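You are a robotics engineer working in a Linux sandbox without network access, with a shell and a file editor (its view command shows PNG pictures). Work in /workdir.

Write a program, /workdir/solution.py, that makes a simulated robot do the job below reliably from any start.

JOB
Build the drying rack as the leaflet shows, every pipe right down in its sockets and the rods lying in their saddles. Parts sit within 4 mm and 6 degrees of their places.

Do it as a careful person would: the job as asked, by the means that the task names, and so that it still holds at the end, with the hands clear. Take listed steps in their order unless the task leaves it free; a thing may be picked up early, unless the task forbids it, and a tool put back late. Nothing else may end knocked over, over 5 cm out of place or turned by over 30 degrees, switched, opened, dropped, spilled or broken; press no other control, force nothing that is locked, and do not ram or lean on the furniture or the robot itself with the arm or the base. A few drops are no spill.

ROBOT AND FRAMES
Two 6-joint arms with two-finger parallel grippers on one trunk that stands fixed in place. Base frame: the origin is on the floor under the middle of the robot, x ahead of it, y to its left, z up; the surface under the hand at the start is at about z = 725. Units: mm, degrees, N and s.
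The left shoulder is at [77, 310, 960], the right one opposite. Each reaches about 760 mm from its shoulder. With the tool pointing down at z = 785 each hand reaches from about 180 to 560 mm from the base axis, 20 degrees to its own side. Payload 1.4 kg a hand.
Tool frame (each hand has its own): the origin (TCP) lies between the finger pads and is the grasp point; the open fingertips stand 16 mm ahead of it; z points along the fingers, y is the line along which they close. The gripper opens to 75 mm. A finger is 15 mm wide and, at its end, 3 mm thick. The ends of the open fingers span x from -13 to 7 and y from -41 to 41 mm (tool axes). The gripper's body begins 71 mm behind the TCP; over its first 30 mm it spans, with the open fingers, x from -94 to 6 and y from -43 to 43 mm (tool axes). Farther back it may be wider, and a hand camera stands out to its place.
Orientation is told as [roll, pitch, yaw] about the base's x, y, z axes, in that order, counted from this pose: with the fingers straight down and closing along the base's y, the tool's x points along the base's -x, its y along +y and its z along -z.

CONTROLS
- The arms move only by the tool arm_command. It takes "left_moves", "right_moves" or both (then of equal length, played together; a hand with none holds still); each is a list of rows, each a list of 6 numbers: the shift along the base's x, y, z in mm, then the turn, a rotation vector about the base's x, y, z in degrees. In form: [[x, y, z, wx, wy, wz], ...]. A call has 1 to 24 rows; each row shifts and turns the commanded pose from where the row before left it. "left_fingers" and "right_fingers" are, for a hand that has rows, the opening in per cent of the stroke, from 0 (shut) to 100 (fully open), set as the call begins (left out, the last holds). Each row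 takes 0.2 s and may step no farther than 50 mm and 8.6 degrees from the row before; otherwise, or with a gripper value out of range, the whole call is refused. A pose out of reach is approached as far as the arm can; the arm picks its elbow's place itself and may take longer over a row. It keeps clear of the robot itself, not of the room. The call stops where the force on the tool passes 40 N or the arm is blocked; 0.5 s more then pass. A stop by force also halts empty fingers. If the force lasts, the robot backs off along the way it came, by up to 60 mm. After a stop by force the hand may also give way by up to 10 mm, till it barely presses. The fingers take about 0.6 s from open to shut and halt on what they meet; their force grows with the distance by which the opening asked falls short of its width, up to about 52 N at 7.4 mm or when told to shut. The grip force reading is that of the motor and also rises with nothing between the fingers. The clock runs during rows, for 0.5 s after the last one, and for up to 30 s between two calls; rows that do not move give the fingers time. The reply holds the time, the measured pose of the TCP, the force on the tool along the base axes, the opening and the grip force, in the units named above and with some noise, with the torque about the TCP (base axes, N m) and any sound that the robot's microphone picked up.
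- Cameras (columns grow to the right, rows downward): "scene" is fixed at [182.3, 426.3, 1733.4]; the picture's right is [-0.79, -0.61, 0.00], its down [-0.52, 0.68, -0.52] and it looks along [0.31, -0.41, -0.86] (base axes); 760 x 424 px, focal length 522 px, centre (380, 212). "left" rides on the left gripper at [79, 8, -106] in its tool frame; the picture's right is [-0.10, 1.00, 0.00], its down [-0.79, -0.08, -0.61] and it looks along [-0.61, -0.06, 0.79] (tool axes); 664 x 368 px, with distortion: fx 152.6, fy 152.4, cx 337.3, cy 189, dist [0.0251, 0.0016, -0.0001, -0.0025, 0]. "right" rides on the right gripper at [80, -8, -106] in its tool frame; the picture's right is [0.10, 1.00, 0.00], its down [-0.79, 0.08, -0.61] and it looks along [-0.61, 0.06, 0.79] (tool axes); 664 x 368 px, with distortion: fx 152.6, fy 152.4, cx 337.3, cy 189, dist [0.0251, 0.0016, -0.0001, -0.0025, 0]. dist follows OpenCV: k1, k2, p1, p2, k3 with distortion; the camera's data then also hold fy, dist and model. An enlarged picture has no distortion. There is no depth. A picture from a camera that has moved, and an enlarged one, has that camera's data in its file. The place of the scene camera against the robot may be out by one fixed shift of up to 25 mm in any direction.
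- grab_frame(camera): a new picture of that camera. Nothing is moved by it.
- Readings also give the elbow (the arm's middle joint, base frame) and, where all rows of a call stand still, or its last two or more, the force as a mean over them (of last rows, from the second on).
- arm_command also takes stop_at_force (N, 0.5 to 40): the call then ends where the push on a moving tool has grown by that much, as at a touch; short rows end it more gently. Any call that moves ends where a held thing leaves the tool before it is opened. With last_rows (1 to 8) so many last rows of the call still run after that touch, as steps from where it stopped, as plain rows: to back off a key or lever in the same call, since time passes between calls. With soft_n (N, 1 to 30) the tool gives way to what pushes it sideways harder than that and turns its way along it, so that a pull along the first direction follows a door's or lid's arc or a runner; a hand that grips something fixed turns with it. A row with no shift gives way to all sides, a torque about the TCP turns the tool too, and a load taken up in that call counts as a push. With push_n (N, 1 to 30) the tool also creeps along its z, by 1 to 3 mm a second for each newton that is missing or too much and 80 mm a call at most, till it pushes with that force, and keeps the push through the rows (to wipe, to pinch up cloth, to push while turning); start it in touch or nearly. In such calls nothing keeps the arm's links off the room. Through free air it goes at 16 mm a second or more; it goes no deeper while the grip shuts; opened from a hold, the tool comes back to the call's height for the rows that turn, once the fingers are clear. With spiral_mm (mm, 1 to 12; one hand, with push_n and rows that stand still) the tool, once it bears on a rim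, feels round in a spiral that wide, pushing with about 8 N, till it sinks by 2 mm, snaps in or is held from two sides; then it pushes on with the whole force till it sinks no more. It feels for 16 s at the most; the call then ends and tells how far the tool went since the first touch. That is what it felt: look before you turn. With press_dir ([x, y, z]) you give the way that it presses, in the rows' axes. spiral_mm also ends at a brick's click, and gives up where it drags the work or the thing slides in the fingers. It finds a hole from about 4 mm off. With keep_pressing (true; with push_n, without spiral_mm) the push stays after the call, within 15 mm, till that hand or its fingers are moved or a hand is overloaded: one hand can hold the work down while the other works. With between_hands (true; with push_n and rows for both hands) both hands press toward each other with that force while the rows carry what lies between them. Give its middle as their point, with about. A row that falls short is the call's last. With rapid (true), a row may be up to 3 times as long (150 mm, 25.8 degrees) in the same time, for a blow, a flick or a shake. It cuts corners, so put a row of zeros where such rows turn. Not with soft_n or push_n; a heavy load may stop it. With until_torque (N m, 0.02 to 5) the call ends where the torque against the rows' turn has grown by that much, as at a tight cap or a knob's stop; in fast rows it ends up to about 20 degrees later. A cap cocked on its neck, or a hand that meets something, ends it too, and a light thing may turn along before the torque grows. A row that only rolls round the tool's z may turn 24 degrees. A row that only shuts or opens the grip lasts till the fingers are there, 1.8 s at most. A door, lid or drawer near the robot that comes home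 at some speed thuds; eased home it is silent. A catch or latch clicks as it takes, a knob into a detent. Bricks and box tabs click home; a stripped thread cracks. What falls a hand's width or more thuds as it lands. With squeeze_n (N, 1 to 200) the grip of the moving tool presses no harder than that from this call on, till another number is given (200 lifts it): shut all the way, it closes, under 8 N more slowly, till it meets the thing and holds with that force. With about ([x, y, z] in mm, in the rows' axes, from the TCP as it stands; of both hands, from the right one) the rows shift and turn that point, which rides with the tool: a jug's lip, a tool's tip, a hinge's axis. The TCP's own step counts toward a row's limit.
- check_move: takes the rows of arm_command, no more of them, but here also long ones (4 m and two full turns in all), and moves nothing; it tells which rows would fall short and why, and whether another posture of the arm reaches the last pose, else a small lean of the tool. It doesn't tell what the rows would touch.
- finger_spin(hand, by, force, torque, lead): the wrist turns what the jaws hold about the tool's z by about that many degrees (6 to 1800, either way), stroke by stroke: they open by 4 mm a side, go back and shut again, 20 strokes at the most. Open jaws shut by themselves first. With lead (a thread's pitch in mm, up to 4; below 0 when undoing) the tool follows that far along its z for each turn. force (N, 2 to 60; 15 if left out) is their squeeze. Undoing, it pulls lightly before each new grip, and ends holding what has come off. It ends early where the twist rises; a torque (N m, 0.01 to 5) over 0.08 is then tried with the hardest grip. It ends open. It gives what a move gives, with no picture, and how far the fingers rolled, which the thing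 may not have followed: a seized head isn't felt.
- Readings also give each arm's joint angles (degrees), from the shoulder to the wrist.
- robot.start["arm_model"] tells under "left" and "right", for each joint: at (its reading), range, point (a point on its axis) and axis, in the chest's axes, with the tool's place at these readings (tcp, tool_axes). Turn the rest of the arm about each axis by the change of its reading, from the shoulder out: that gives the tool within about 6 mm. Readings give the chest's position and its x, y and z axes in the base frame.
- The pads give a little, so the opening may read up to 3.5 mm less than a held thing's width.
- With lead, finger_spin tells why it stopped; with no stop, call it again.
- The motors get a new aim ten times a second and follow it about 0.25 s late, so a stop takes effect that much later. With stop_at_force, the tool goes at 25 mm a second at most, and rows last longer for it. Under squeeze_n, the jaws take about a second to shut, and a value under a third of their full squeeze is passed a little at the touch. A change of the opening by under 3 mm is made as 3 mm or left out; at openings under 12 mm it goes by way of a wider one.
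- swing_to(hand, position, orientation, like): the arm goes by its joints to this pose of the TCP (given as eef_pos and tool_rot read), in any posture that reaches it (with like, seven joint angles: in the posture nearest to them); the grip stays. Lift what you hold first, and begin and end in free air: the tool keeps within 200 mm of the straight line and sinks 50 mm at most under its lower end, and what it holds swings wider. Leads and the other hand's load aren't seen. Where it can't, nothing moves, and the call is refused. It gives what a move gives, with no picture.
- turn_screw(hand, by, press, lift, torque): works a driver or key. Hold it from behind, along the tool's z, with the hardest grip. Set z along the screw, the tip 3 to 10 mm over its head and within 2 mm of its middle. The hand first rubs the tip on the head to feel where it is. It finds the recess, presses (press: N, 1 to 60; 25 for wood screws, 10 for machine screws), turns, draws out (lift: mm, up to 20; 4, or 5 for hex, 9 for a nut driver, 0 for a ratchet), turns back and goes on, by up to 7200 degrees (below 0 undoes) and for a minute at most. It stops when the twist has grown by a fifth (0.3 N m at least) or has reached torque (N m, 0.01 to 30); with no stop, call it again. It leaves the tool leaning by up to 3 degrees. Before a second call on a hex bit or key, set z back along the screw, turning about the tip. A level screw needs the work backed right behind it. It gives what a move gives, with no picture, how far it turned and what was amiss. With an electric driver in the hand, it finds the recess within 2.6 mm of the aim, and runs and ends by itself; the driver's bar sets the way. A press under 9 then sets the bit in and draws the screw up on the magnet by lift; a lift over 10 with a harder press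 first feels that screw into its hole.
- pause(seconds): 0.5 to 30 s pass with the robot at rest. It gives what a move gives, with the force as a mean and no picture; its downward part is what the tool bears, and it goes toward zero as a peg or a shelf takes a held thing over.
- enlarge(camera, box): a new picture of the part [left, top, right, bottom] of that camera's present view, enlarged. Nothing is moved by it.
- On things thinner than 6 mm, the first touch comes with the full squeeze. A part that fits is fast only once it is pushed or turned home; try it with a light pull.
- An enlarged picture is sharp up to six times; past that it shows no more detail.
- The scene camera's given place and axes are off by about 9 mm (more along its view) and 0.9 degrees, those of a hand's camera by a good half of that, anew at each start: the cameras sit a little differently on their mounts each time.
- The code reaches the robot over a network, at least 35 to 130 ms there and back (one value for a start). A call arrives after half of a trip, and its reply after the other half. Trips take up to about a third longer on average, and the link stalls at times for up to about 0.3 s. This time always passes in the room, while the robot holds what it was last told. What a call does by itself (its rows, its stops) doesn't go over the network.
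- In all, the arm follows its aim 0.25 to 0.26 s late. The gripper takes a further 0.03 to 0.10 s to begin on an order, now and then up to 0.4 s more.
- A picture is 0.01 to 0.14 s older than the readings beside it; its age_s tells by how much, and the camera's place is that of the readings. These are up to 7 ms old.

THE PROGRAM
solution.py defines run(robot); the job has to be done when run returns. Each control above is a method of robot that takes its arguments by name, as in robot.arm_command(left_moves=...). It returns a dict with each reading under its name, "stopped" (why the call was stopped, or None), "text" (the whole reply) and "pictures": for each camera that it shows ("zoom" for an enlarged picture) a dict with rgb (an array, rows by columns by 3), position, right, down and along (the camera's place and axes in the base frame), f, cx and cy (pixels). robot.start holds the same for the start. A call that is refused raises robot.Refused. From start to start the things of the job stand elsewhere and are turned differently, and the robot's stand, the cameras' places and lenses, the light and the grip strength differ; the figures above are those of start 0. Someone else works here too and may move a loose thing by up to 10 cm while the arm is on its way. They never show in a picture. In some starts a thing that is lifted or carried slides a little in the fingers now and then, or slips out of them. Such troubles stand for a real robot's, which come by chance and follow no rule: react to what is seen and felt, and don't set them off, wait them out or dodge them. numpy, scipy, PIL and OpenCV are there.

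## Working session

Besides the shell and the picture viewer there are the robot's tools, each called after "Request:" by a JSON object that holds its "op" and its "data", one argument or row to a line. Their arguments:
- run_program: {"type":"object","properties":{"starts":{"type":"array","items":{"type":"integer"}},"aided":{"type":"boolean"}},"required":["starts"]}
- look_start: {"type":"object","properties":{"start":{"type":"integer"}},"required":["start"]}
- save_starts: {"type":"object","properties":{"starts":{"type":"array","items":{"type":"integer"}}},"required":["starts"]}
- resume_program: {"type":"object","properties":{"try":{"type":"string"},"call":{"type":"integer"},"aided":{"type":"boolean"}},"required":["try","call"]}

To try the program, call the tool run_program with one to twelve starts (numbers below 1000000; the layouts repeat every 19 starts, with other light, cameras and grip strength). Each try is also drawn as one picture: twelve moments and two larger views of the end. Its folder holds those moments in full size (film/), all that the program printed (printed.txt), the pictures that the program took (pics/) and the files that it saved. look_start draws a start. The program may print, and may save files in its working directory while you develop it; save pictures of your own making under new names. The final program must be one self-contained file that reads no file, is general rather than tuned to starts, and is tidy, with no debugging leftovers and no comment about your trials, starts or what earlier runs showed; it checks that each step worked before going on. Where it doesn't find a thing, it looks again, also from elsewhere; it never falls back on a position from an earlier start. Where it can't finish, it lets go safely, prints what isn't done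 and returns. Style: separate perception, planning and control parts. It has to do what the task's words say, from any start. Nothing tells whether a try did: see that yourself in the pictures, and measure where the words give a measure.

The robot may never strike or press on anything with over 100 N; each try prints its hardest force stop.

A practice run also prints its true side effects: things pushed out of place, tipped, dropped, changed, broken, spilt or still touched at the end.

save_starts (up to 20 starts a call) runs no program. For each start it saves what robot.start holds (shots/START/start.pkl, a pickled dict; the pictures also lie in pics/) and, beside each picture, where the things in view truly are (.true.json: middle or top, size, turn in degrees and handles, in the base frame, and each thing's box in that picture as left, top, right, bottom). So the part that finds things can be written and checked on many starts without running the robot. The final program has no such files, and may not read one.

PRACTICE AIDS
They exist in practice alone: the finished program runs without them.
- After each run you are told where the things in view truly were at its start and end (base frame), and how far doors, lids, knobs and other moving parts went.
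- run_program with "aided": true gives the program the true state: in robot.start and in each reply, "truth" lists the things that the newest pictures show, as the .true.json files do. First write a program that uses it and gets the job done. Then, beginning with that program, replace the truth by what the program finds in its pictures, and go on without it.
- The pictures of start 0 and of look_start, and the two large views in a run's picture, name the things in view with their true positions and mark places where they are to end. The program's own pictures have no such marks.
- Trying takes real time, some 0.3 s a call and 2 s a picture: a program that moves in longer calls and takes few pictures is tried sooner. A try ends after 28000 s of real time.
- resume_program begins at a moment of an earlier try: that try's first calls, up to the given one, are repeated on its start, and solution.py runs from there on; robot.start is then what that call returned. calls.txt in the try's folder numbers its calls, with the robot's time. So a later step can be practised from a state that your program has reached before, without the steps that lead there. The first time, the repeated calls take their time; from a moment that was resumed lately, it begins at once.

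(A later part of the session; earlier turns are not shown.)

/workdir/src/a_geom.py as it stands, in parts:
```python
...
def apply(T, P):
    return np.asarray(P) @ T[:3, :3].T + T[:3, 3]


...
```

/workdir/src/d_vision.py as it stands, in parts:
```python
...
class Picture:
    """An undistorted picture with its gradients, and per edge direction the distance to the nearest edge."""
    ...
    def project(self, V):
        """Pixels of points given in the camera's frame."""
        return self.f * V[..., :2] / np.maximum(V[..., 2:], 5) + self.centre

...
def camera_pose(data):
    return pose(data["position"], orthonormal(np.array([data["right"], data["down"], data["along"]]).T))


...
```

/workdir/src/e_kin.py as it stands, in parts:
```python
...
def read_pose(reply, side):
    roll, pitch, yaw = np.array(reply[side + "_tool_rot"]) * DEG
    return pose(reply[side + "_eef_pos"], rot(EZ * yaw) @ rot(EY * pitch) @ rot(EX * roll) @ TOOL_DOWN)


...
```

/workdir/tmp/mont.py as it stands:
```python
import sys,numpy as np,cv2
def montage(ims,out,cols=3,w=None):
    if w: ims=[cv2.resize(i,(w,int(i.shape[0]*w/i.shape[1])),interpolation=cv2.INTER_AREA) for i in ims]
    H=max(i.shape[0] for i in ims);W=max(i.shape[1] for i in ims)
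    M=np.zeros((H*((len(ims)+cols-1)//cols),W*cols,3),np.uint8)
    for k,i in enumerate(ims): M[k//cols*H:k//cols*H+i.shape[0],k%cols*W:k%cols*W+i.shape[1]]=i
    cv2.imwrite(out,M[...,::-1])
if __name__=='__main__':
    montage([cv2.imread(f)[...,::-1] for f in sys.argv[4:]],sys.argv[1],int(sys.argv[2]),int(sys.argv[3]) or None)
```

```bash
cd /workdir; cat src/d_vision.py src/e_kin.py
```

```text
# ======================================================================================
# Perception 1: fitting the edges of known shapes to a picture.
# ======================================================================================

class Picture:
    """An undistorted picture with its gradients, and per edge direction the distance to the nearest edge."""

    BINS = 16

    def __init__(self, data):
        self.rgb, self.f = data["rgb"], data["f"]
        self.centre = np.array([data["cx"], data["cy"]]) - 0.5
        self.read = camera_pose(data)
        self.size = np.array(self.rgb.shape[1::-1])
        level = (self.rgb.astype(np.float32) + 6) / np.float32(np.percentile(self.rgb[::4, ::4], 98) + 6)
        self.light = cv2.GaussianBlur(level * level, (0, 0), 1.0)
        self.gx, self.gy = gradients(self.light)
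        self.tone = cv2.GaussianBlur(15 * np.sqrt(level), (0, 0), 1.0)
        self.maps = None

    def project(self, V):
        """Pixels of points given in the camera's frame."""
        return self.f * V[..., :2] / np.maximum(V[..., 2:], 5) + self.centre

    def distance_maps(self):
        """Maps 0..15: edges that brighten toward that direction; 16..23: edges of either sense."""
        if self.maps is None:
            gx, gy = gradients(self.tone)
            xx, yy, xy = (gx * gx).sum(2), (gy * gy).sum(2), (gx * gy).sum(2)
            angle, size = 0.5 * np.arctan2(2 * xy, xx - yy), np.sqrt(xx + yy)
            angle += np.pi * (gx.sum(2) * np.cos(angle) + gy.sum(2) * np.sin(angle) < 0)
            dx, dy = [(400 * size * f(angle)).astype(np.int16) for f in (np.cos, np.sin)]
            floor = 400 * max(0.13, 3.2 * float(np.median(size[::3, ::3])))
            edge = cv2.Canny(dx, dy, floor, 1.6 * floor, L2gradient=True) > 0
            rows, cols = np.nonzero(edge)
            maps = []
            for k in range(self.BINS):
                near = np.abs(wrap(angle[rows, cols] - k * 2 * np.pi / self.BINS)) < 20 * DEG
                blank = np.ones(edge.shape, np.uint8)
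                blank[rows[near], cols[near]] = 0
                maps.append(np.minimum(cv2.distanceTransform(blank, cv2.DIST_L2, 3) * 4, 255).astype(np.uint8))
            half = self.BINS // 2
            self.maps = np.array(maps + [np.minimum(maps[k], maps[k + half]) for k in range(half)])
        return self.maps

    def edge_distance(self, uv, normal_angle, bright):
        """Distance in pixels from each point to an edge of its direction; NaN outside the picture."""
        k = np.rint(normal_angle * (self.BINS / 2 / np.pi)).astype(int) % self.BINS
        k = np.where(bright, k, self.BINS + k % (self.BINS // 2))
        px = np.rint(uv).astype(int)
        u, v = np.clip(px[..., 0], 0, self.size[0] - 1), np.clip(px[..., 1], 0, self.size[1] - 1)
        return np.where((u == px[..., 0]) & (v == px[..., 1]), self.distance_maps()[k, v, u] * np.float32(0.25), np.nan)

    def nearest_edge(self, uv, normal, bright, reach):
        """Offset along the normal to the best edge within reach, and that edge's quality from 0 to 1."""
        k = np.arange(-reach - 3, reach + 3.1, 0.5)
        X = (uv[:, None] + k[None, :, None] * normal[:, None]).astype(np.float32)
        gx, gy, light = [cv2.remap(g, X[..., 0], X[..., 1], cv2.INTER_CUBIC, borderMode=cv2.BORDER_REPLICATE)
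                         for g in (self.gx, self.gy, self.light)]
        nx, ny = normal[:, 0, None, None], normal[:, 1, None, None]
        across, sideways = gx * nx + gy * ny, np.linalg.norm(gx * ny - gy * nx, axis=2)
        size = np.linalg.norm(across, axis=2)
        here, before, after = size[:, 6:-6], size[:, 5:-7], size[:, 7:-5]
        shading = np.maximum((across[:, 6:-6] * (across[:, :-12] + across[:, 12:])).sum(2) / (2 * here + 1e-9), 0)
        contrast = np.maximum(here - shading, 0) * 3.75 / np.maximum(light[:, 6:-6].mean(2), 1e-3) ** 0.75
        peak = (here >= before) & (here > after) & (sideways[:, 6:-6] < 0.45 * here) & (contrast > 0.09)
        quality = (peak & ((across[:, 6:-6].sum(2) > 0) | ~bright[:, None])) * contrast / (contrast + 0.2)
        k = k[6:-6]
        best = np.arange(len(uv)), (quality * np.exp(-0.5 * (k / (0.7 * reach)) ** 2)).argmax(1)
        bend = np.minimum(before[best] - 2 * here[best] + after[best], -1e-9)
        return k[best[1]] + np.clip(0.25 * (before[best] - after[best]) / bend, -0.5, 0.5), quality[best]


def gradients(image):
    return cv2.Sobel(image, -1, 1, 0, scale=0.125), cv2.Sobel(image, -1, 0, 1, scale=0.125)


def camera_pose(data):
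    return pose(data["position"], orthonormal(np.array([data["right"], data["down"], data["along"]]).T))


def spread(shift, turn_deg):
    """The square root of a covariance of nudges, from standard deviations (scalars or one per axis)."""
    s = np.r_[np.ones(3) * shift, np.ones(3) * turn_deg * DEG]
    return np.diag(s)[:, s > 0]


def about(root, lever):
    """The same spread where its turns go about a point at lever from the frame's origin."""
    return np.vstack([root[:3] - cross(root[3:].T, np.tile(lever, (root.shape[1], 1))).T, root[3:]])


def root_of(cov):
    values, vectors = np.linalg.eigh(cov)
    keep = values > 1e-11
    return vectors[:, keep] * np.sqrt(values[keep])


class Fit:
    """Finds the pose of one rigid group of shapes in a picture's camera frame.

    parts: (shape, pose in the group's frame); blockers: (shape, pose in the camera's frame, margin).
    guess and root are the prior: a pose and the square root of the covariance of its nudges.
    """

    def __init__(self, picture, parts, guess, root, blockers=()):
        self.picture, self.parts, self.guess, self.root, self.blockers = picture, parts, guess, root, blockers
        self.T, self.z, self.score, self.count = guess, np.zeros(root.shape[1]), 0.0, 0
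        self.info, self.support = np.zeros((6, 6)), np.zeros((len(parts), 2))

    def samples(self, T, border=-3, spacing=5.0):
        """Visible edge samples: points from the group's origin in camera axes, tangents, normals, brightness, part."""
        pic, rows, owner = self.picture, [np.zeros((0, 10))], [np.zeros(0, int)]
        placed = [(shape, T @ local) for shape, local in self.parts]
        for k, (shape, W) in enumerate(placed):
            eye = inv(W)[:3, 3]
            e = shape.edges(eye, np.clip(spacing * np.linalg.norm(eye) / pic.f, 1.5, 6))
            rows.append(np.hstack([apply(W, e[:, :3]), e[:, 3:6] @ W[:3, :3].T, e[:, 6:9] @ W[:3, :3].T, e[:, 9:]]))
            owner.append(np.full(len(e), k))
        E, owner = np.vstack(rows), np.concatenate(owner)
        uv = pic.project(E[:, :3])
        keep = (uv > -border).all(1) & (uv < pic.size - 1 + border).all(1) & (E[:, 2] > 25)
        E, owner = E[keep], owner[keep]
        others = [(shape, W, -0.4) for shape, W in placed] if len(placed) > 1 else []
        for shape, W, margin in others + list(self.blockers):
            if len(E):
                back = inv(W)
                keep = ~shape.hides(back[:3, 3], apply(back, E[:, :3]), margin)
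                E, owner = E[keep], owner[keep]
        uv = pic.project(E[:, :3])
        tangent = unit(pic.project(E[:, :3] + 0.1 * E[:, 3:6]) - uv)
        normal = np.c_[-tangent[:, 1], tangent[:, 0]]
        normal *= np.where(((pic.project(E[:, :3] + 0.1 * E[:, 6:9]) - uv) * normal).sum(1) < 0, -1, 1)[:, None]
        return E[:, :3] - T[:3, 3], E[:, 3:6], normal, E[:, 9] > 0, owner

    def refine(self, z, reaches):
        """Gauss-Newton on the distances to nearby edges, from the prior's coordinates z."""
        pic = self.picture
        for reach in reaches:
            T = nudged(self.guess, self.root @ z)
            P, _, normal, bright, owner = self.samples(T)
            if len(P) < 10:
                return dict(T=T, z=z, score=0.0, count=0, info=np.zeros((6, 6)), support=np.zeros((len(self.parts), 2)))
            V = P + T[:3, 3]
            gap, quality = pic.nearest_edge(pic.project(V), normal, bright, reach)
            slope = np.c_[normal, -(normal * V[:, :2]).sum(1) / V[:, 2]] * (pic.f / V[:, 2:])
            full = np.hstack([slope, cross(P, slope)])
            J, step = full @ self.root, np.zeros(len(z))
            for width in reach * np.array([1.0, 0.7, 0.5, 0.45, 0.45]):
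                weight = quality / (1 + ((gap - J @ step) / width) ** 2) ** 2 / (0.3 * reach + 0.6) ** 2
                step = np.linalg.solve(J.T @ (J * weight[:, None]) + np.eye(len(z)), J.T @ (weight * gap) - z)
            z = z + step
        hit = np.minimum(quality / 0.5, 1) * np.exp(-0.5 * ((gap - J @ step) / 0.8) ** 2)
        support = np.array([[hit[owner == k].sum(), (owner == k).sum()] for k in range(len(self.parts))])
        return dict(T=nudged(self.guess, self.root @ z), z=z, score=float(hit.mean()), count=len(hit),
                    info=full.T @ (full * weight[:, None]), support=support)

    def candidates(self, count):
        """Distinct well-matching values of z, by an annealed random search over the prior."""
        pic, rng = self.picture, np.random.default_rng(0)
        P, _, normal, bright, _ = self.samples(self.guess, border=25)
        if len(P) < 10:
            return []
        pick = rng.permutation(len(P))[:140]
        P, bright, angle = P[pick], bright[pick], np.arctan2(normal[pick, 1], normal[pick, 0])

        def pixels(Z):
            X = Z @ self.root.T
            turned = cross(X[:, None, 3:], P[None])
            return pic.project(P + turned + 0.5 * cross(X[:, None, 3:], turned) + self.guess[:3, 3] + X[:, None, :3])

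        def cost(Z, width):
            d = pic.edge_distance(pixels(Z), angle, bright)
            miss = np.where(np.isnan(d), 0.7, np.minimum(d / width, 1)).mean(1)
            return miss + 0.003 * (Z * Z).sum(1)

        n = len(self.z)
        moves = (pixels(np.eye(n) * 0.1) - pixels(np.zeros((1, n)))).reshape(n, -1) * 10 / np.sqrt(len(P))
        axes, sizes, _ = np.linalg.svd(moves, full_matrices=False)
        width = float(np.clip(sizes[0] / 3, 4, 30))
        Z = rng.normal(size=(int(np.clip(sizes[0] * 70, 300, 2500)), n)) * 1.3 * np.where(sizes > width, 1, 0.6) @ axes.T
        while True:
            Z = Z[np.argsort(cost(Z, width))]
            best = []
            while len(Z) and len(best) < 12:
                best.append(Z[0])
                Z = Z[np.linalg.norm((Z - Z[0]) @ axes * sizes, axis=1) > max(0.7 * width, 3)]
            Z = np.array(best)
            if width <= 2.5:
                return list(Z[:count])
            width = max(width * 0.7, 2.5)
            for scale in (0.5, 0.25):
                noise = rng.normal(size=(len(Z), 25, n)) * np.minimum(scale * width / np.maximum(sizes, 1e-6), 0.6)
                noise[:, 0] = 0
                tried = Z[:, None] + noise @ axes.T
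                Z = tried[np.arange(len(Z)), cost(tried.reshape(-1, n), width).reshape(len(Z), -1).argmin(1)]

    def solve(self, enough=0.62):
        """Tries the guess first, and searches the whole prior if that does not fit well enough."""
        best = self.refine(self.z, (6, 4, 2.5, 2))
        if best["score"] < enough:
            found = [best] + [self.refine(z, (4, 2.5)) for z in self.candidates(4)]
            most = max(f["count"] for f in found) + 1
            best = max(found, key=lambda f: f["score"] * (f["count"] / most) ** 0.3 - 0.002 * f["z"] @ f["z"])
            best = self.refine(best["z"], (3, 2, 2))
        self.__dict__.update(best)
        return self


# ======================================================================================
# Kinematics of one arm, from the model that the robot gives.
# ======================================================================================

TOOL_DOWN = np.diag([-1.0, 1.0, -1.0])


def read_pose(reply, side):
    roll, pitch, yaw = np.array(reply[side + "_tool_rot"]) * DEG
    return pose(reply[side + "_eef_pos"], rot(EZ * yaw) @ rot(EY * pitch) @ rot(EX * roll) @ TOOL_DOWN)


def spun(v, axis, angle):
    """Vectors v turned about unit axes by an array of angles."""
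    c, s = np.cos(angle)[..., None], np.sin(angle)[..., None]
    return v * c + cross(axis + 0 * c, v + 0 * c) * s + axis * (axis * v).sum(-1, keepdims=True) * (1 - c)


def angle_about(a, b, axis):
    """The turn about axis that takes a toward b."""
    a, b = a - axis * (a * axis).sum(-1, keepdims=True), b - axis * (b * axis).sum(-1, keepdims=True)
    a, b = np.broadcast_arrays(a, b)
    return np.arctan2((cross(a, b) * axis).sum(-1), (a * b).sum(-1))


class Kinematics:
    """A base joint, three parallel joints, and two wrist joints whose axes cross."""

    def __init__(self, start, side):
        model = start["arm_model"][side]
        chest = pose(start["chest position"], np.array(start["chest axes"]).T)
        self.used = np.flatnonzero(np.linalg.norm(model["axis"], axis=1) > 0.5)
        self.q0, self.limits = np.array(model["at"])[self.used] * DEG, np.array(model["range"])[self.used] * DEG
        self.points = apply(chest, np.array(model["point"])[self.used])
        self.axes = unit(np.array(model["axis"])[self.used] @ chest[:3, :3].T)
        self.home = chest @ pose(model["tcp"], orthonormal(np.array(model["tool_axes"]).T))
        self.wrist = self.points[5] + self.axes[5] * ((self.points[4] - self.points[5]) @ self.axes[5])

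    def chain(self, q):
        """The tool's pose, and each joint's axis and point."""
        T, axes, points = np.eye(4), np.zeros((6, 3)), np.zeros((6, 3))
        for i in range(6):
            axes[i], points[i] = T[:3, :3] @ self.axes[i], apply(T, self.points[i])
            R = rot(self.axes[i] * (q[i] - self.q0[i]))
            T = T @ pose(self.points[i] - R @ self.points[i], R)
        return T @ self.home, axes, points

    def tool(self, q):
        return self.chain(q)[0]

    def jacobian(self, q):
        T, axes, points = self.chain(q)
        return np.vstack([cross(axes, T[:3, 3] - points).T, axes.T])

    def solve_many(self, T):
        """Elbow-up joint angles for an array of tool poses, and by how many mm the arm could still stretch."""
        a, p, n = self.axes, self.points, self.axes[1]
        D = T @ inv(self.home)
        R, wrist = D[..., :3, :3], D[..., :3, :3] @ self.wrist + D[..., :3, 3]
        d1 = angle_about(self.wrist - p[0], wrist - p[0], a[0])
        wrist, last, fifth = spun(wrist - p[0], a[0], -d1) + p[0], spun(R @ a[5], a[0], -d1), spun(R @ a[4], a[0], -d1)
        axis5 = unit(cross(n + 0 * last, last)) * np.sign(cross(n, a[5]) @ a[4])
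        pitch = angle_about(a[4], axis5, n)
        d5, d6 = angle_about(a[5], spun(last, n, -pitch), a[4]), angle_about(axis5, fifth, last)
        reach = wrist - spun(self.wrist - p[3], n, pitch) - p[1]
        upper, fore = p[2] - p[1], p[3] - p[2]
        lu, lf, far = np.linalg.norm(upper), np.linalg.norm(fore), np.linalg.norm(reach, axis=-1)
        bend0 = angle_about(upper, fore, n)
        d3 = np.sign(bend0) * np.arccos(np.clip((far ** 2 - lu ** 2 - lf ** 2) / (2 * lu * lf), -1, 1)) - bend0
        d2 = angle_about(upper + spun(fore, n, d3), reach, n)
        q = self.q0 + np.stack([d1, d2, d3 * (a[2] @ n), (pitch - d2 - d3) * (a[3] @ n), d5, d6], -1)
        middle = self.limits.mean(1)
        return middle + wrap(q - middle), lu + lf - far

    def solve(self, T):
        q, stretch = self.solve_many(T)
        if stretch > 2:
            q = q + np.linalg.lstsq(self.jacobian(q), difference(T, self.tool(q)), rcond=1e-6)[0]
        return q
```

```bash
cd /workdir; cat src/f_world.py src/i_control.py; cat tmp/lib.py; cat solution.py
```

```text
# ======================================================================================
# Perception 2: one Kalman filter over the arms' errors, the cameras' mounts and all poses.
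# ======================================================================================

def lever_matrix(r):
    """Takes the nudge of a frame to that of a frame fixed to it at the offset r."""
    A = np.eye(6)
    A[:3, 3:] = [[0, r[2], -r[1]], [-r[2], 0, r[0]], [r[1], -r[0], 0]]
    return A


def both(R):
    return np.kron(np.eye(2), R)


class Body:
    """Something whose pose is known, with an uncertainty, in its parent's frame."""

    def __init__(self, world, shape, T, root, parent=None, kind=None):
        self.world, self.shape, self.T, self.parent, self.kind = world, shape, T, parent, kind
        self.cells = world.add(self, root @ root.T)

    def pose(self):
        return self.parent.pose() @ self.T if self.parent else self.T

    def jacobian(self):
        H = np.zeros((6, len(self.world.cov)))
        if self.parent:
            above = self.parent.pose()
            H = lever_matrix(above[:3, :3] @ self.T[:3, 3]) @ self.parent.jacobian()
        H[:, self.cells] = both(above[:3, :3]) if self.parent else np.eye(6)
        return H

    def correct(self, x):
        self.T = nudged(self.T, x)


class Hand:
    """The true pose of a tool: the joint readings plus fixed offsets, and a rest that changes with the posture."""

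    OFFSETS = np.array([1.8, 1.2, 1.2, 2.8, 2.2, 3.2]) * DEG
    REST = spread(1.0, 0.2)

    def __init__(self, world, start, side):
        self.world, self.side, self.kin, self.parent = world, side, Kinematics(start, side), None
        self.offsets, self.rest, self.width = np.zeros(6), np.zeros(6), STROKE
        self.q = self.kin.solve(read_pose(start, side))
        self.cells = world.add(self, np.diag(np.r_[self.OFFSETS, np.diag(self.REST)] ** 2))
        self.read_mount = inv(read_pose(start, side)) @ camera_pose(start["pictures"][side])
        self.camera = Body(world, None, self.read_mount, both(self.read_mount[:3, :3]) @ spread((3, 3, 5), 0.35), self)

    def pose(self, q=None):
        return nudged(self.kin.tool((self.q if q is None else q) + self.offsets), self.rest)

    def joints_for(self, T):
        """The readings at which the tool truly has the pose T."""
        return self.kin.solve(nudged(T, -self.rest)) - self.offsets

    def jacobian(self):
        H = np.zeros((6, len(self.world.cov)))
        H[:, self.cells] = np.hstack([self.kin.jacobian(self.q + self.offsets), np.eye(6)])
        return H

    def correct(self, x):
        self.offsets, self.rest = self.offsets + x[:6], self.rest + x[6:]

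    def moved_to(self, read):
        q = self.kin.solve(read)
        keep, cells, cov = np.exp(-np.linalg.norm(q - self.q) / 0.8), self.cells[6:], self.world.cov
        self.q, self.rest = q, self.rest * keep
        cov[cells] *= keep
        cov[:, cells] *= keep
        cov[np.ix_(cells, cells)] += (1 - keep ** 2) * self.REST ** 2


class World:
    def __init__(self):
        self.nodes, self.cov = [], np.zeros((0, 0))

    def add(self, node, cov):
        n = len(self.cov)
        self.cov = np.pad(self.cov, (0, len(cov)))
        self.cov[n:, n:] = cov
        self.nodes.append(node)
        return np.arange(n, len(self.cov))

    @staticmethod
    def relative(frame, body):
        """The pose of body in frame (None is the room), and the Jacobian of its nudges."""
        if frame is None:
            return body.pose(), body.jacobian()
        F, B = frame.pose(), body.pose()
        return inv(F) @ B, both(F[:3, :3].T) @ (body.jacobian() - lever_matrix(B[:3, 3] - F[:3, 3]) @ frame.jacobian())

    def prior(self, frame, body):
        T, H = self.relative(frame, body)
        return T, H @ self.cov @ H.T

    def observe(self, frame, body, T, info, pull=0):
        """Takes in that body was found at T in frame, with this information matrix and left-over gradient."""
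        guess, H = self.relative(frame, body)
        PH = self.cov @ H.T
        gain = PH @ np.linalg.inv(np.eye(6) + info @ H @ PH)
        x = gain @ (info @ difference(T, guess) + pull)
        self.cov = self.cov - gain @ info @ PH.T
        self.cov = (self.cov + self.cov.T) / 2
        for node in self.nodes:
            node.correct(x[node.cells])

    def attach(self, body, parent):
        """From now on body moves with parent."""
        T, H = self.relative(parent, body)
        rows = H @ self.cov
        rows[:, body.cells] = rows @ H.T
        self.cov[body.cells], self.cov[:, body.cells] = rows, rows.T
        body.T, body.parent = T, parent

    def loosen(self, body, root):
        self.cov[np.ix_(body.cells, body.cells)] += root @ root.T

    def put(self, body, parent, T, root):
        """Forgets what was known of body and sets it at T in parent."""
        self.cov[body.cells], self.cov[:, body.cells] = 0, 0
        body.T, body.parent = T, parent
        self.loosen(body, root)


# ======================================================================================
# Control: moves one arm by joint targets, making up for the joints' friction and softness.
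# ======================================================================================

class Stopped(Exception):
    """The robot cut a move short."""


class Arm:
    STIFFNESS = np.array([80, 80, 80, 10, 10, 10]) * 1000.0    # N mm per radian

    def __init__(self, robot, hand, hands):
        self.robot, self.hand, self.hands, self.side, self.kin = robot, hand, hands, hand.side, hand.kin
        self.command = read_pose(robot.start, self.side)
        self.aim = self.kin.solve(self.command)
        # how far a joint's aim must lead it to move it down or up, against friction
        self.lead = np.array([[-0.3, -1.5, -1.25, -1.3, -0.55, -0.8], [0.38, 1.0, 0.9, 1.3, 0.65, 0.9]]) * DEG
        self.reply = robot.start

    def take(self, reply):
        self.reply = reply
        for hand in self.hands:
            hand.moved_to(read_pose(reply, hand.side))
            hand.width = reply[hand.side + "_width"]

    def send(self, aims, opening=None, **options):
        """Plays joint aims, one a row; steps that are too long are split."""
        rows, ends = [], []
        for aim in aims:
            step = difference(self.kin.tool(aim), self.kin.tool(self.aim))
            n = int(max(np.linalg.norm(step[:3]) / 44, np.linalg.norm(step[3:]) / (7.8 * DEG))) + 1
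            for q in np.linspace(self.aim, aim, n + 1)[1:]:
                T = self.kin.tool(q)
                step = difference(T, self.command)
                rows.append([float(v) for v in np.r_[step[:3], step[3:] / DEG]])
                self.command, self.aim = T, q
        if opening is not None:
            options[self.side + "_fingers"] = float(np.clip(100 * opening / STROKE, 0, 100))
        for i in range(0, len(rows), 24):
            self.take(self.robot.arm_command(**{self.side + "_moves": rows[i:i + 24]}, **options))
            if self.reply["stopped"]:
                self.aim = self.hand.q.copy()
                self.command = self.kin.tool(self.aim)
                raise Stopped(self.reply["stopped"])

    def led(self, q, change, least=0.03 * DEG):
        """The aim that takes each joint to q, where it has that change to go."""
        return q + np.where(np.abs(change) < least, self.lead.mean(0), np.where(change > 0, self.lead[1], self.lead[0]))

    def follow(self, path, hold=1, **options):
        """Goes through joint readings, one a row."""
        steps = np.diff([self.hand.q] + list(path), axis=0)
        aims = [self.led(q, step) for q, step in zip(path, steps)]
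        self.send(aims + aims[-1:] * hold, **options)

    def line(self, T, speed=100.0, start=None):
        """Joint readings along the straight way to the tool pose T."""
        start = self.hand.pose() if start is None else start
        d = difference(T, start)
        n = int(max(np.linalg.norm(d[:3]), np.linalg.norm(d[3:]) * 250) / (speed * 0.2)) + 1
        return [self.hand.joints_for(blend(start, T, (i + 1) / n)) for i in range(n)]

    def settle(self, T, within=0.6, tries=4, point=(0, 0, 0)):
        """Brings the tool to T so closely that the given point of the tool frame is within so many mm."""
        for _ in range(tries):
            error = difference(T, self.hand.pose())
            miss = np.linalg.norm(apply(T, point) - apply(self.hand.pose(), point))
            if miss < within and np.linalg.norm(error[3:]) < within * 0.6 * DEG:
                break
            before, goal = self.hand.q, self.hand.joints_for(T)
            self.follow([goal], hold=2)
            self.learn(before, goal)

    def learn(self, before, goal):
        """Adapts the leads to how far the joints that were to move fell short or went too far."""
        for j in np.flatnonzero(np.abs(goal - before) > 0.06 * DEG):
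            self.lead[int(goal[j] > before[j]), j] += 0.6 * np.clip(goal[j] - self.hand.q[j], -0.3 * DEG, 0.3 * DEG)

    def grip(self, opening, rows=4, **options):
        self.send([self.aim] * rows, opening, **options)

    def pushing(self, q, force, point):
        """The aim with which the arm, at the readings q, presses with a force through a point of the room."""
        J = self.kin.jacobian(q + self.hand.offsets)
        torque = J.T @ np.r_[force, cross(point - self.hand.pose(q)[:3, 3], force)]
        return q + self.lead.mean(0) + torque / self.STIFFNESS


import sys,pickle,time,glob,os
for _f in sorted(glob.glob('/workdir/src/[a-y]_*.py')): exec(compile(open(_f).read(),_f,'exec'))
sys.path.insert(0,'/workdir/tmp')
from mont import montage
from scipy.optimize import least_squares
np.set_printoptions(precision=2,suppress=True,linewidth=200)
U6=np.r_[1,1,1,DEG,DEG,DEG]
def drawfit(F,T=None,z=1,im=None,col=(255,0,255),spacing=5):
    T=F.T if T is None else T
    if im is None: im=cv2.resize(F.picture.rgb,None,fx=z,fy=z,interpolation=cv2.INTER_CUBIC)
    P=F.samples(T,spacing=spacing)[0]
    for u in (F.picture.project(P+T[:3,3])+.5)*z-.5: cv2.circle(im,(int(u[0]*8),int(u[1]*8)),4,col,-1,cv2.LINE_AA,3)
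    return im
import numpy as np
from scipy.spatial.transform import Rotation as Rot
R0=np.diag([-1.,1,-1])
def rv(v): return Rot.from_rotvec(v).as_matrix()
def vr(R): return Rot.from_matrix(R).as_rotvec()
def rpy(a): return Rot.from_euler('xyz',a,degrees=True).as_matrix()@R0
def down(yaw,pitch,roll=0):
    return rv([0,0,np.radians(yaw)])@rv([0,-np.radians(pitch),0])@R0@rv([0,0,np.radians(roll)])
J=[0,1,3,4,5,6]
class Kin:
    def __init__(s,start,hand):
        m=start['arm_model'][hand]
        C=np.array(start['chest axes']).T; c=np.array(start['chest position'])
        s.q0=np.radians(np.array(m['at'])[J]); s.rng=np.radians(np.array(m['range'])[J])
        s.pt=np.array(m['point'])[J]@C.T+c; s.ax=np.array(m['axis'])[J]@C.T
        s.ax/=np.linalg.norm(s.ax,axis=1)[:,None]
        s.p=C@np.array(m['tcp'])+c; U,_,V=np.linalg.svd(C@np.array(m['tool_axes']).T); s.R=U@V
    def fk(s,q,jac=False):
        R=np.eye(3);t=np.zeros(3);A=[];P=[]
        for i in range(6):
            A.append(R@s.ax[i]);P.append(R@s.pt[i]+t)
            Ri=rv(s.ax[i]*(q[i]-s.q0[i]))
            t=t+R@(s.pt[i]-Ri@s.pt[i]);R=R@Ri
        p=R@s.p+t;Rt=R@s.R
        if not jac: return p,Rt
        A=np.array(A);P=np.array(P)
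        return p,Rt,np.vstack([np.cross(A,p-P).T,A.T]),A,P
    def ik(s,p,R,q):
        q=q.copy()
        for i in range(40):
            pp,RR,Jm,_,_=s.fk(q,True)
            e=np.r_[p-pp,vr(R@RR.T)*200];Jm=Jm*np.r_[1,1,1,200,200,200][:,None]
            if np.abs(e).max()<1e-3:break
            d=np.linalg.solve(Jm.T@Jm+np.eye(6)*4,Jm.T@e);d*=min(1,.4/np.abs(d).max())
            q=np.clip(q+d,s.rng[:,0],s.rng[:,1])
        return q,np.linalg.norm(e)
import pickle, time
class A:
    def __init__(s,robot,hand,log):
        s.rb=robot;s.h=hand;s.K=Kin(robot.start,hand);s.r=robot.start;s.log=log
        s.p=np.array(s.r[hand+'_eef_pos']);s.R=rpy(s.r[hand+'_tool_rot'])
    def q(s): return np.radians(np.array(s.r[s.h+'_joint angles'])[J])
    def goto(s,p,R,**k):
        d=np.r_[p-s.p,np.degrees(vr(R@s.R.T))]
        n=int(max(np.linalg.norm(d[:3])/40,np.linalg.norm(d[3:])/8))+1
        rows=[list(map(float,d/n))]*n+[[0.]*6]
        while rows:
            s.r=s.rb.arm_command(**{s.h+'_moves':rows[:24]},**k); rows=rows[24:]
            if s.r['stopped']: print('STOP',s.r['stopped'])
        s.p,s.R=np.array(p,float),R
    def cam(s):
        p=np.array(s.r[s.h+'_eef_pos']);R=rpy(s.r[s.h+'_tool_rot'])
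        pic=s.rb.start['pictures'][s.h];R0_=rpy(s.rb.start[s.h+'_tool_rot']);p0=np.array(s.rb.start[s.h+'_eef_pos'])
        C=np.array([pic['right'],pic['down'],pic['along']]).T
        return p+R@R0_.T@(pic['position']-p0),R@R0_.T@C
    def zoom(s,P,z,tag=''):
        c,C=s.cam();v=C.T@(np.array(P)-c);u=337+153*v[0]/v[2];w=189+153*v[1]/v[2]
        hw,hh=332/z,184/z;u=np.clip(u,hw,664-hw);w=np.clip(w,hh,368-hh)
        r=s.rb.enlarge(camera=s.h,box=[int(u-hw),int(w-hh),int(u+hw),int(w+hh)])
        s.log.append(dict(tag=tag,hand=s.h,pic=r['pictures']['zoom'],r={k:v for k,v in s.r.items() if k!='pictures'},cmd=(s.p,s.R)))
def szoom(robot,P,z,log,tag):
    pic=robot.start['pictures']['scene'];C=np.array([pic['right'],pic['down'],pic['along']]).T
    v=C.T@(np.array(P)-pic['position']);u=380+pic['f']*v[0]/v[2];w=212+pic['f']*v[1]/v[2]
    hw,hh=380/z,212/z;u=np.clip(u,hw,760-hw);w=np.clip(w,hh,424-hh)
    r=robot.enlarge(camera='scene',box=[int(u-hw),int(w-hh),int(u+hw),int(w+hh)])
    log.append(dict(tag=tag,hand='scene',pic=r['pictures']['zoom']))

def run(robot):
    log=[]
    T=robot.start['truth']
    get=lambda n:[np.array(t['centre']) for t in T if t['name']==n]
    L=A(robot,'left',log);Rr=A(robot,'right',log)
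    def view(a,P,d,pitch,dy,z,tag,roll=0):
        P=np.array(P,float);sg=1 if a.h=='left' else -1
        yaw=np.degrees(np.arctan2(P[1]-sg*300,P[0]-60))+dy
        R=down(yaw,pitch,roll);p=P-R[:,2]*d+R[:,0]*d*.1
        q,e=a.K.ik(p,R,a.q())
        if e>1: print('skip',tag);return
        a.goto(p,R);a.zoom(P,z,tag)
    for a in (L,Rr):
        a.goto(np.array([330,300 if a is L else -300,960.]),down(0,0))
        for o in (100,60,30,0,100):
            a.goto(a.p,a.R,**{a.h+'_fingers':o});a.goto(a.p,a.R)
            r=robot.enlarge(camera=a.h,box=[230,140,446,260]);log.append(dict(tag='finger',hand=a.h,pic=r['pictures']['zoom'],r={k:v for k,v in a.r.items() if k!='pictures'}))
    tee=min(get('tee rail'),key=lambda p:p[0]);print(tee)
    for pitch,dy,d in ((0,0,150),(10,-40,130),(0,50,130),(20,0,110)):
        view(L,tee,d,pitch,dy,2,'tee')
    L.goto(L.p+[0,0,100],L.R)
    P=np.mean(get('short pipe')+get('long pipe'),0)
    for pitch,dy,d in ((10,0,170),(30,30,170),(30,-30,170)):
        view(L,P,d,pitch,dy,2,'block')
    for el in get('elbow rail'):
      for pitch,dy,d in ((10,0,150),(30,40,130),(30,-40,130),(20,70,120)):
        view(Rr,el,d,pitch,dy,2.3,'elbow')
    P=np.mean(get('drying rod'),0)
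    for pitch,dy,d in ((10,0,170),(30,30,130),(35,-30,110),(25,60,130)):
        view(Rr,P,d,pitch,dy,1.8,'rod')
    Rr.goto(np.array([400,-130,1000.]),down(75,50))
    for yaw,pitch,roll in ((0,0,0),(0,30,0),(-20,10,-70),(0,10,80),(-60,60,0)):
        L.goto(np.array([420,130,980.]),down(yaw,pitch,roll))
        P=L.p-L.R[:,2]*100
        Rr.zoom(P,2,'grip');log[-1]['r']={k:v for k,v in L.r.items() if k!='pictures'}
        szoom(robot,P,1.8,log,'grip');log[-1]['r']={k:v for k,v in L.r.items() if k!='pictures'}
    pickle.dump((robot.start,log),open('log.pkl','wb'))
```

View /workdir/start0/pics/000_scene.png

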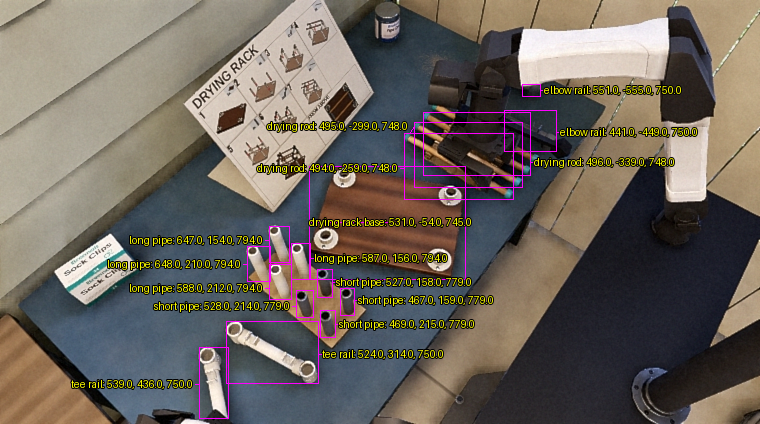

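```bash
cd /workdir; cat start0/pics/000_left.json; cat start0/pics/000_scene.json; ls shots/0 shots/0/pics; cat shots/0/pics/*scene*.true.json | head -c 3000; python3 -c "
import pickle
s=pickle.load(open('shots/0/start.pkl','rb'))
print(s.keys()); print(s['arm_model']['left']); print({k:v for k,v in s['pictures']['left'].items() if k!='rgb'})"
```

```text
{"position": [263.4, 504.2, 1052.1], "right": [0.0839, 0.9964, 0.0117], "down": [0.7848, -0.0733, 0.6154], "along": [0.614, -0.0424, -0.7881], "f": 152.6, "cx": 337.3, "cy": 189.0, "fy": 152.4, "dist": [0.0251, 0.0016, -0.0001, -0.0025, 0], "model": "radial", "age_s": 0.124}{"position": [182.3, 426.3, 1733.4], "right": [-0.7916, -0.6111, 0.0], "down": [-0.5237, 0.6784, -0.5153], "along": [0.3149, -0.4079, -0.857], "f": 521.9, "cx": 380.0, "cy": 212.0, "age_s": 0.13}shots/0:
pics
start.pkl

shots/0/pics:
000_left.json
000_left.png
000_left.true.json
000_right.json
000_right.png
000_right.true.json
000_scene.json
000_scene.png
000_scene.true.json
{"time_s": 0.0, "things": [{"name": "drying rack base", "centre": [531.0, -54.0, 745.0], "size": [300.0, 220.0, 40.0], "yaw": -154.0, "tilt": 0, "foot_top_z": [725.0, 765.0], "box": [309, 166, 465, 279]}, {"name": "long pipe", "centre": [588.0, 212.0, 794.0], "size": [21.0, 21.0, 115.0], "yaw": -92.0, "tilt": 0, "foot_top_z": [737.0, 852.0], "box": [269, 264, 291, 299]}, {"name": "long pipe", "centre": [587.0, 156.0, 794.0], "size": [21.0, 21.0, 115.0], "yaw": -92.0, "tilt": 0, "foot_top_z": [737.0, 852.0], "box": [291, 243, 310, 279]}, {"name": "long pipe", "centre": [648.0, 210.0, 794.0], "size": [21.0, 21.0, 115.0], "yaw": -92.0, "tilt": 0, "foot_top_z": [737.0, 852.0], "box": [247, 246, 270, 281]}, {"name": "long pipe", "centre": [647.0, 154.0, 794.0], "size": [21.0, 21.0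, 115.0], "yaw": -92.0, "tilt": 0, "foot_top_z": [737.0, 852.0], "box": [269, 226, 289, 262]}, {"name": "tee rail", "centre": [524.0, 314.0, 750.0], "size": [29.0, 189.0, 50.0], "yaw": 100.0, "tilt": 0, "foot_top_z": [725.0, 775.0], "box": [226, 321, 318, 383]}, {"name": "drying rod", "centre": [494.0, -259.0, 748.0], "size": [284.0, 21.0, 21.0], "yaw": 1.0, "tilt": 0, "foot_top_z": [738.0, 758.0], "box": [404, 133, 513, 199]}, {"name": "tee rail", "centre": [539.0, 436.0, 750.0], "size": [29.0, 189.0, 50.0], "yaw": 57.0, "tilt": 0, "foot_top_z": [725.0, 775.0], "box": [199, 347, 228, 418]}, {"name": "drying rod", "centre": [495.0, -299.0, 748.0], "size": [284.0, 21.0, 21.0], "yaw": 1.0, "tilt": 0, "foot_top_z": [738.0, 758.0], "box": [414, 122, 522, 187]}, {"name": "short pipe", "centre": [469.0, 215.0, 779.0], "size": [21.0, 21.0, 85.0], "yaw": -92.0, "tilt": 0, "foot_top_z": [737.0, 822.0], "box": [320, 310, 335, 337]}, {"name": "short pipe", "centre": [467.0, 159.0, 779.0], "size": [21.0, 21.0, 85.0], "yaw": -92.0, "tilt": 0, "foot_top_z": [737.0, 822.0], "box": [340, 288, 354, 315]}, {"name": "short pipe", "centre": [528.0, 214.0, 779.0], "size": [21.0, 21.0, 85.0], "yaw": -92.0, "tilt": 0, "foot_top_z": [737.0, 822.0], "box": [296, 290, 313, 317]}, {"name": "short pipe", "centre": [527.0, 158.0, 779.0], "size": [21.0, 21.0, 85.0], "yaw": -92.0, "tilt": 0, "foot_top_z": [737.0, 822.0], "box": [317, 269, 332, 297]}, {"name": "elbow rail", "centre": [441.0, -449.0, 750.0], "size": [29.0, 189.0, 50.0], "yaw": -88.0, "tilt": 0, "foot_top_z": [725.0, 775.0], "box": [504, 110, 556, 151]}, {"name": "drying rod", "centre": [496.0, -339.0, 748.0], "size": [284.0, 21.0, 21.0], "yaw": 1.0, "tilt": 0, "foot_top_z": [738.0, 758.0], "box": [423, 112, 530, 175]}, {"name": "elbow rail",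 "centre": [551.0, -555.0, 750.0], "size": [29.0, 189.0, 50.0], "yaw": 113.0, "tilt": 0, "foot_top_z": [725.0, 775.0], "box": [522, 84, 540, 96]}]}dict_keys(['stopped', 'text', 'time_s', 'left_eef_pos', 'left_tool_rot', 'left_force', 'left_torque', 'left_width', 'left_grasp_force', 'left_joint angles', 'left_elbow', 'right_eef_pos', 'right_tool_rot', 'right_force', 'right_torque', 'right_width', 'right_grasp_force', 'right_joint angles', 'right_elbow', 'chest position', 'chest axes', 'pictures', 'arm_model'])
{'at': [-31.1, 24.35, 0.0, 82.38, 72.68, 90.41, -30.3], 'range': [[-148.0, 173.0], [-88.0, 118.0], [0.0, 0.0], [2.0, 175.0], [-88.0, 88.0], [2.0, 178.0], [-118.0, 118.0]], 'point': [[60.0, 300.0, -40.9], [77.1, 310.3, 0.0], [77.1, 310.3, 0.0], [170.4, 366.5, 240.5], [386.1, 496.6, 227.4], [420.5, 517.4, 153.8], [386.9, 497.5, 118.1]], 'axis': [[0.0, 0.0, -1.0], [-0.5165, 0.8563, 0.0], [0.0, 0.0, 0.0], [-0.5165, 0.8563, 0.0], [-0.5165, 0.8563, 0.0], [0.8563, 0.5164, 0.0102], [-0.005, -0.0114, 0.9999]], 'slides': [False, False, False, False, False, False, False], 'tcp': [343.5, 498.3, -13.1], 'tool_axes': [[-0.9999, -0.0139, -0.0052], [-0.0139, 0.9998, 0.0114], [0.005, 0.0114, -0.9999]]}
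{'position': array([ 263.4,  504.2, 1052.1]), 'right': array([0.0839, 0.9964, 0.0117]), 'down': array([ 0.7848, -0.0733,  0.6154]), 'along': array([ 0.614 , -0.0424, -0.7881]), 'f': 152.6, 'cx': 337.3, 'cy': 189.0, 'fy': 152.4, 'dist': array([ 0.0251,  0.0016, -0.0001, -0.0025,  0.    ]), 'model': 'radial', 'age_s': 0.124}
```

```bash
cd /workdir; cat tmp/mont.py; python3 -c "
import sys; sys.path.insert(0,'tmp')
from lib import *
st,log=pickle.load(open('runs/005_start9/log.pkl','rb'))
ims=[l['pic']['rgb'] for l in log if l['tag']=='rod']
print([ (l['tag'],l['pic']['rgb'].shape,l['pic']['f'],l['pic']['cx'],l['pic']['cy']) for l in log if l['tag']=='rod'])
l=[l for l in log if l['tag']=='rod'][0]
print(inv(read_pose(l['r'],'right'))@camera_pose(l['pic'])); print(inv(read_pose(st,'right'))@camera_pose(st['pictures']['right']))
from PIL import Image
Image.fromarray(np.vstack([np.hstack(ims[:2]),np.hstack(ims[2:4])])).save('tmp/a.png')
"
```

```text
import sys,numpy as np,cv2
def montage(ims,out,cols=3,w=None):
    if w: ims=[cv2.resize(i,(w,int(i.shape[0]*w/i.shape[1])),interpolation=cv2.INTER_AREA) for i in ims]
    H=max(i.shape[0] for i in ims);W=max(i.shape[1] for i in ims)
    M=np.zeros((H*((len(ims)+cols-1)//cols),W*cols,3),np.uint8)
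    for k,i in enumerate(ims): M[k//cols*H:k//cols*H+i.shape[0],k%cols*W:k%cols*W+i.shape[1]]=i
    cv2.imwrite(out,M[...,::-1])
if __name__=='__main__':
    montage([cv2.imread(f)[...,::-1] for f in sys.argv[4:]],sys.argv[1],int(sys.argv[2]),int(sys.argv[3]) or None)
[('rod', (370, 664, 3), 281.2, 335.5, 281.8), ('rod', (370, 664, 3), 281.2, 332.3, 252.7), ('rod', (370, 664, 3), 280.3, 333.9, 262.1), ('rod', (370, 664, 3), 281.8, 327.3, 267.0)]
[[   0.1    -0.79   -0.61   79.84]
 [   1.      0.08    0.06   -7.49]
 [   0.     -0.61    0.79 -106.23]
 [   0.      0.      0.      1.  ]]
[[   0.1    -0.79   -0.61   79.92]
 [   1.      0.08    0.06   -7.7 ]
 [   0.     -0.61    0.79 -105.45]
 [   0.      0.      0.      1.  ]]
```

View /workdir/tmp/a.png

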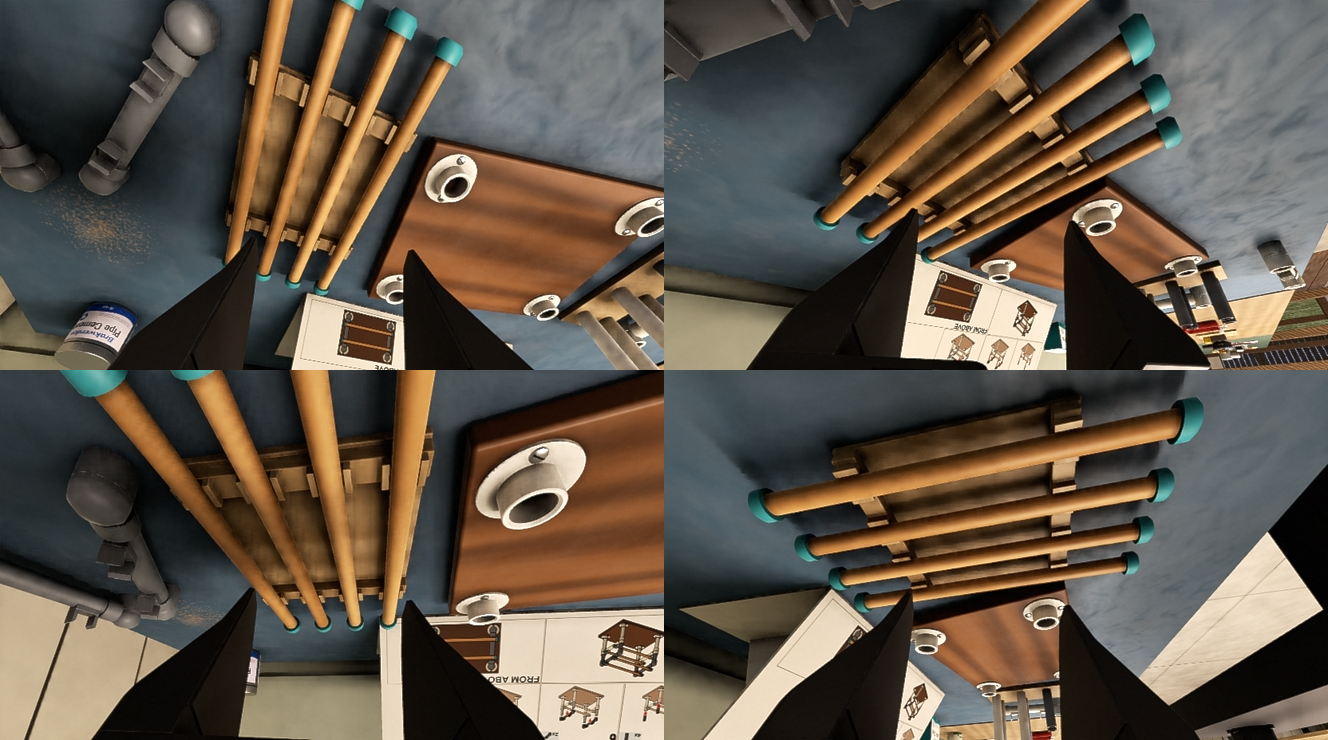

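```bash
cd /workdir; git init -q . 2>/dev/null; mv src/e_kin.py src/d_kin.py; mv src/d_vision.py src/e_vision.py; mv src/i_control.py src/j_control.py; mv src/kin0.py tmp/
cat >> src/c_parts.py <<'EOF'
def gripper_balls(width, side):
    """Balls [x, y, z, radius, room wanted] that fill the fingers, the body and the camera, in the tool frame."""
    rows = [(16, (-6.5, -1.5, 3.5), 1.8), (8, (-13, -5, 3), 2.3), (-2, (-21, -9, 2.5), 3.0), (-14, (-27, -13, 1), 4.3),
            (-30, (-33, -17, -2), 7.5), (-50, (-42, -24, -6), 11.5)]
    balls = [(x, s * (width / 2 + r), z, r, 2.5 + r / 2) for z, xs, r in rows for x in xs for s in (-1, 1)]
    balls += [(x, y, -84, 19, 12) for x in (-76, -44, -12) for y in (-27, 0, 27)]
    balls += [(x, y, z, 8, 12) for x in (-87, -1) for y in (-38, 38) for z in (-74, -94)]
    balls += [(-43, 0, z, 36, 12) for z in (-125, -160, -195)]
    lens = 8 if side == "left" else -8
    balls += [(86, lens, -115, 19, 10), (60, lens * 0.7, -120, 9, 10), (38, lens * 0.4, -122, 9, 10), (16, 0, -125, 9, 10)]
    return np.array(balls, float)


EOF
cat > tmp/t2.py <<'EOF'
from lib import *
st,log=pickle.load(open('/workdir/runs/005_start9/log.pkl','rb'))
ims=[]
for l in log:
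    if l['tag']!='grip' or l['hand']!='right': continue
    P=Picture(l['pic']); T=inv(P.read)@read_pose(l['r'],'left'); B=gripper_balls(75,'left')
    im=(255*(P.rgb/255.)**0.6).astype(np.uint8).copy(); V=apply(T,B[:,:3])
    for u,r in zip(P.project(V),B[:,3]*P.f/V[:,2]): cv2.circle(im,tuple(int(x) for x in u),int(r),(255,0,255),1)
    ims.append(im)
montage(ims[:4],'/workdir/tmp/a.png',2)
EOF
cd tmp && python3 t2.py
```

```text
(no output)
```

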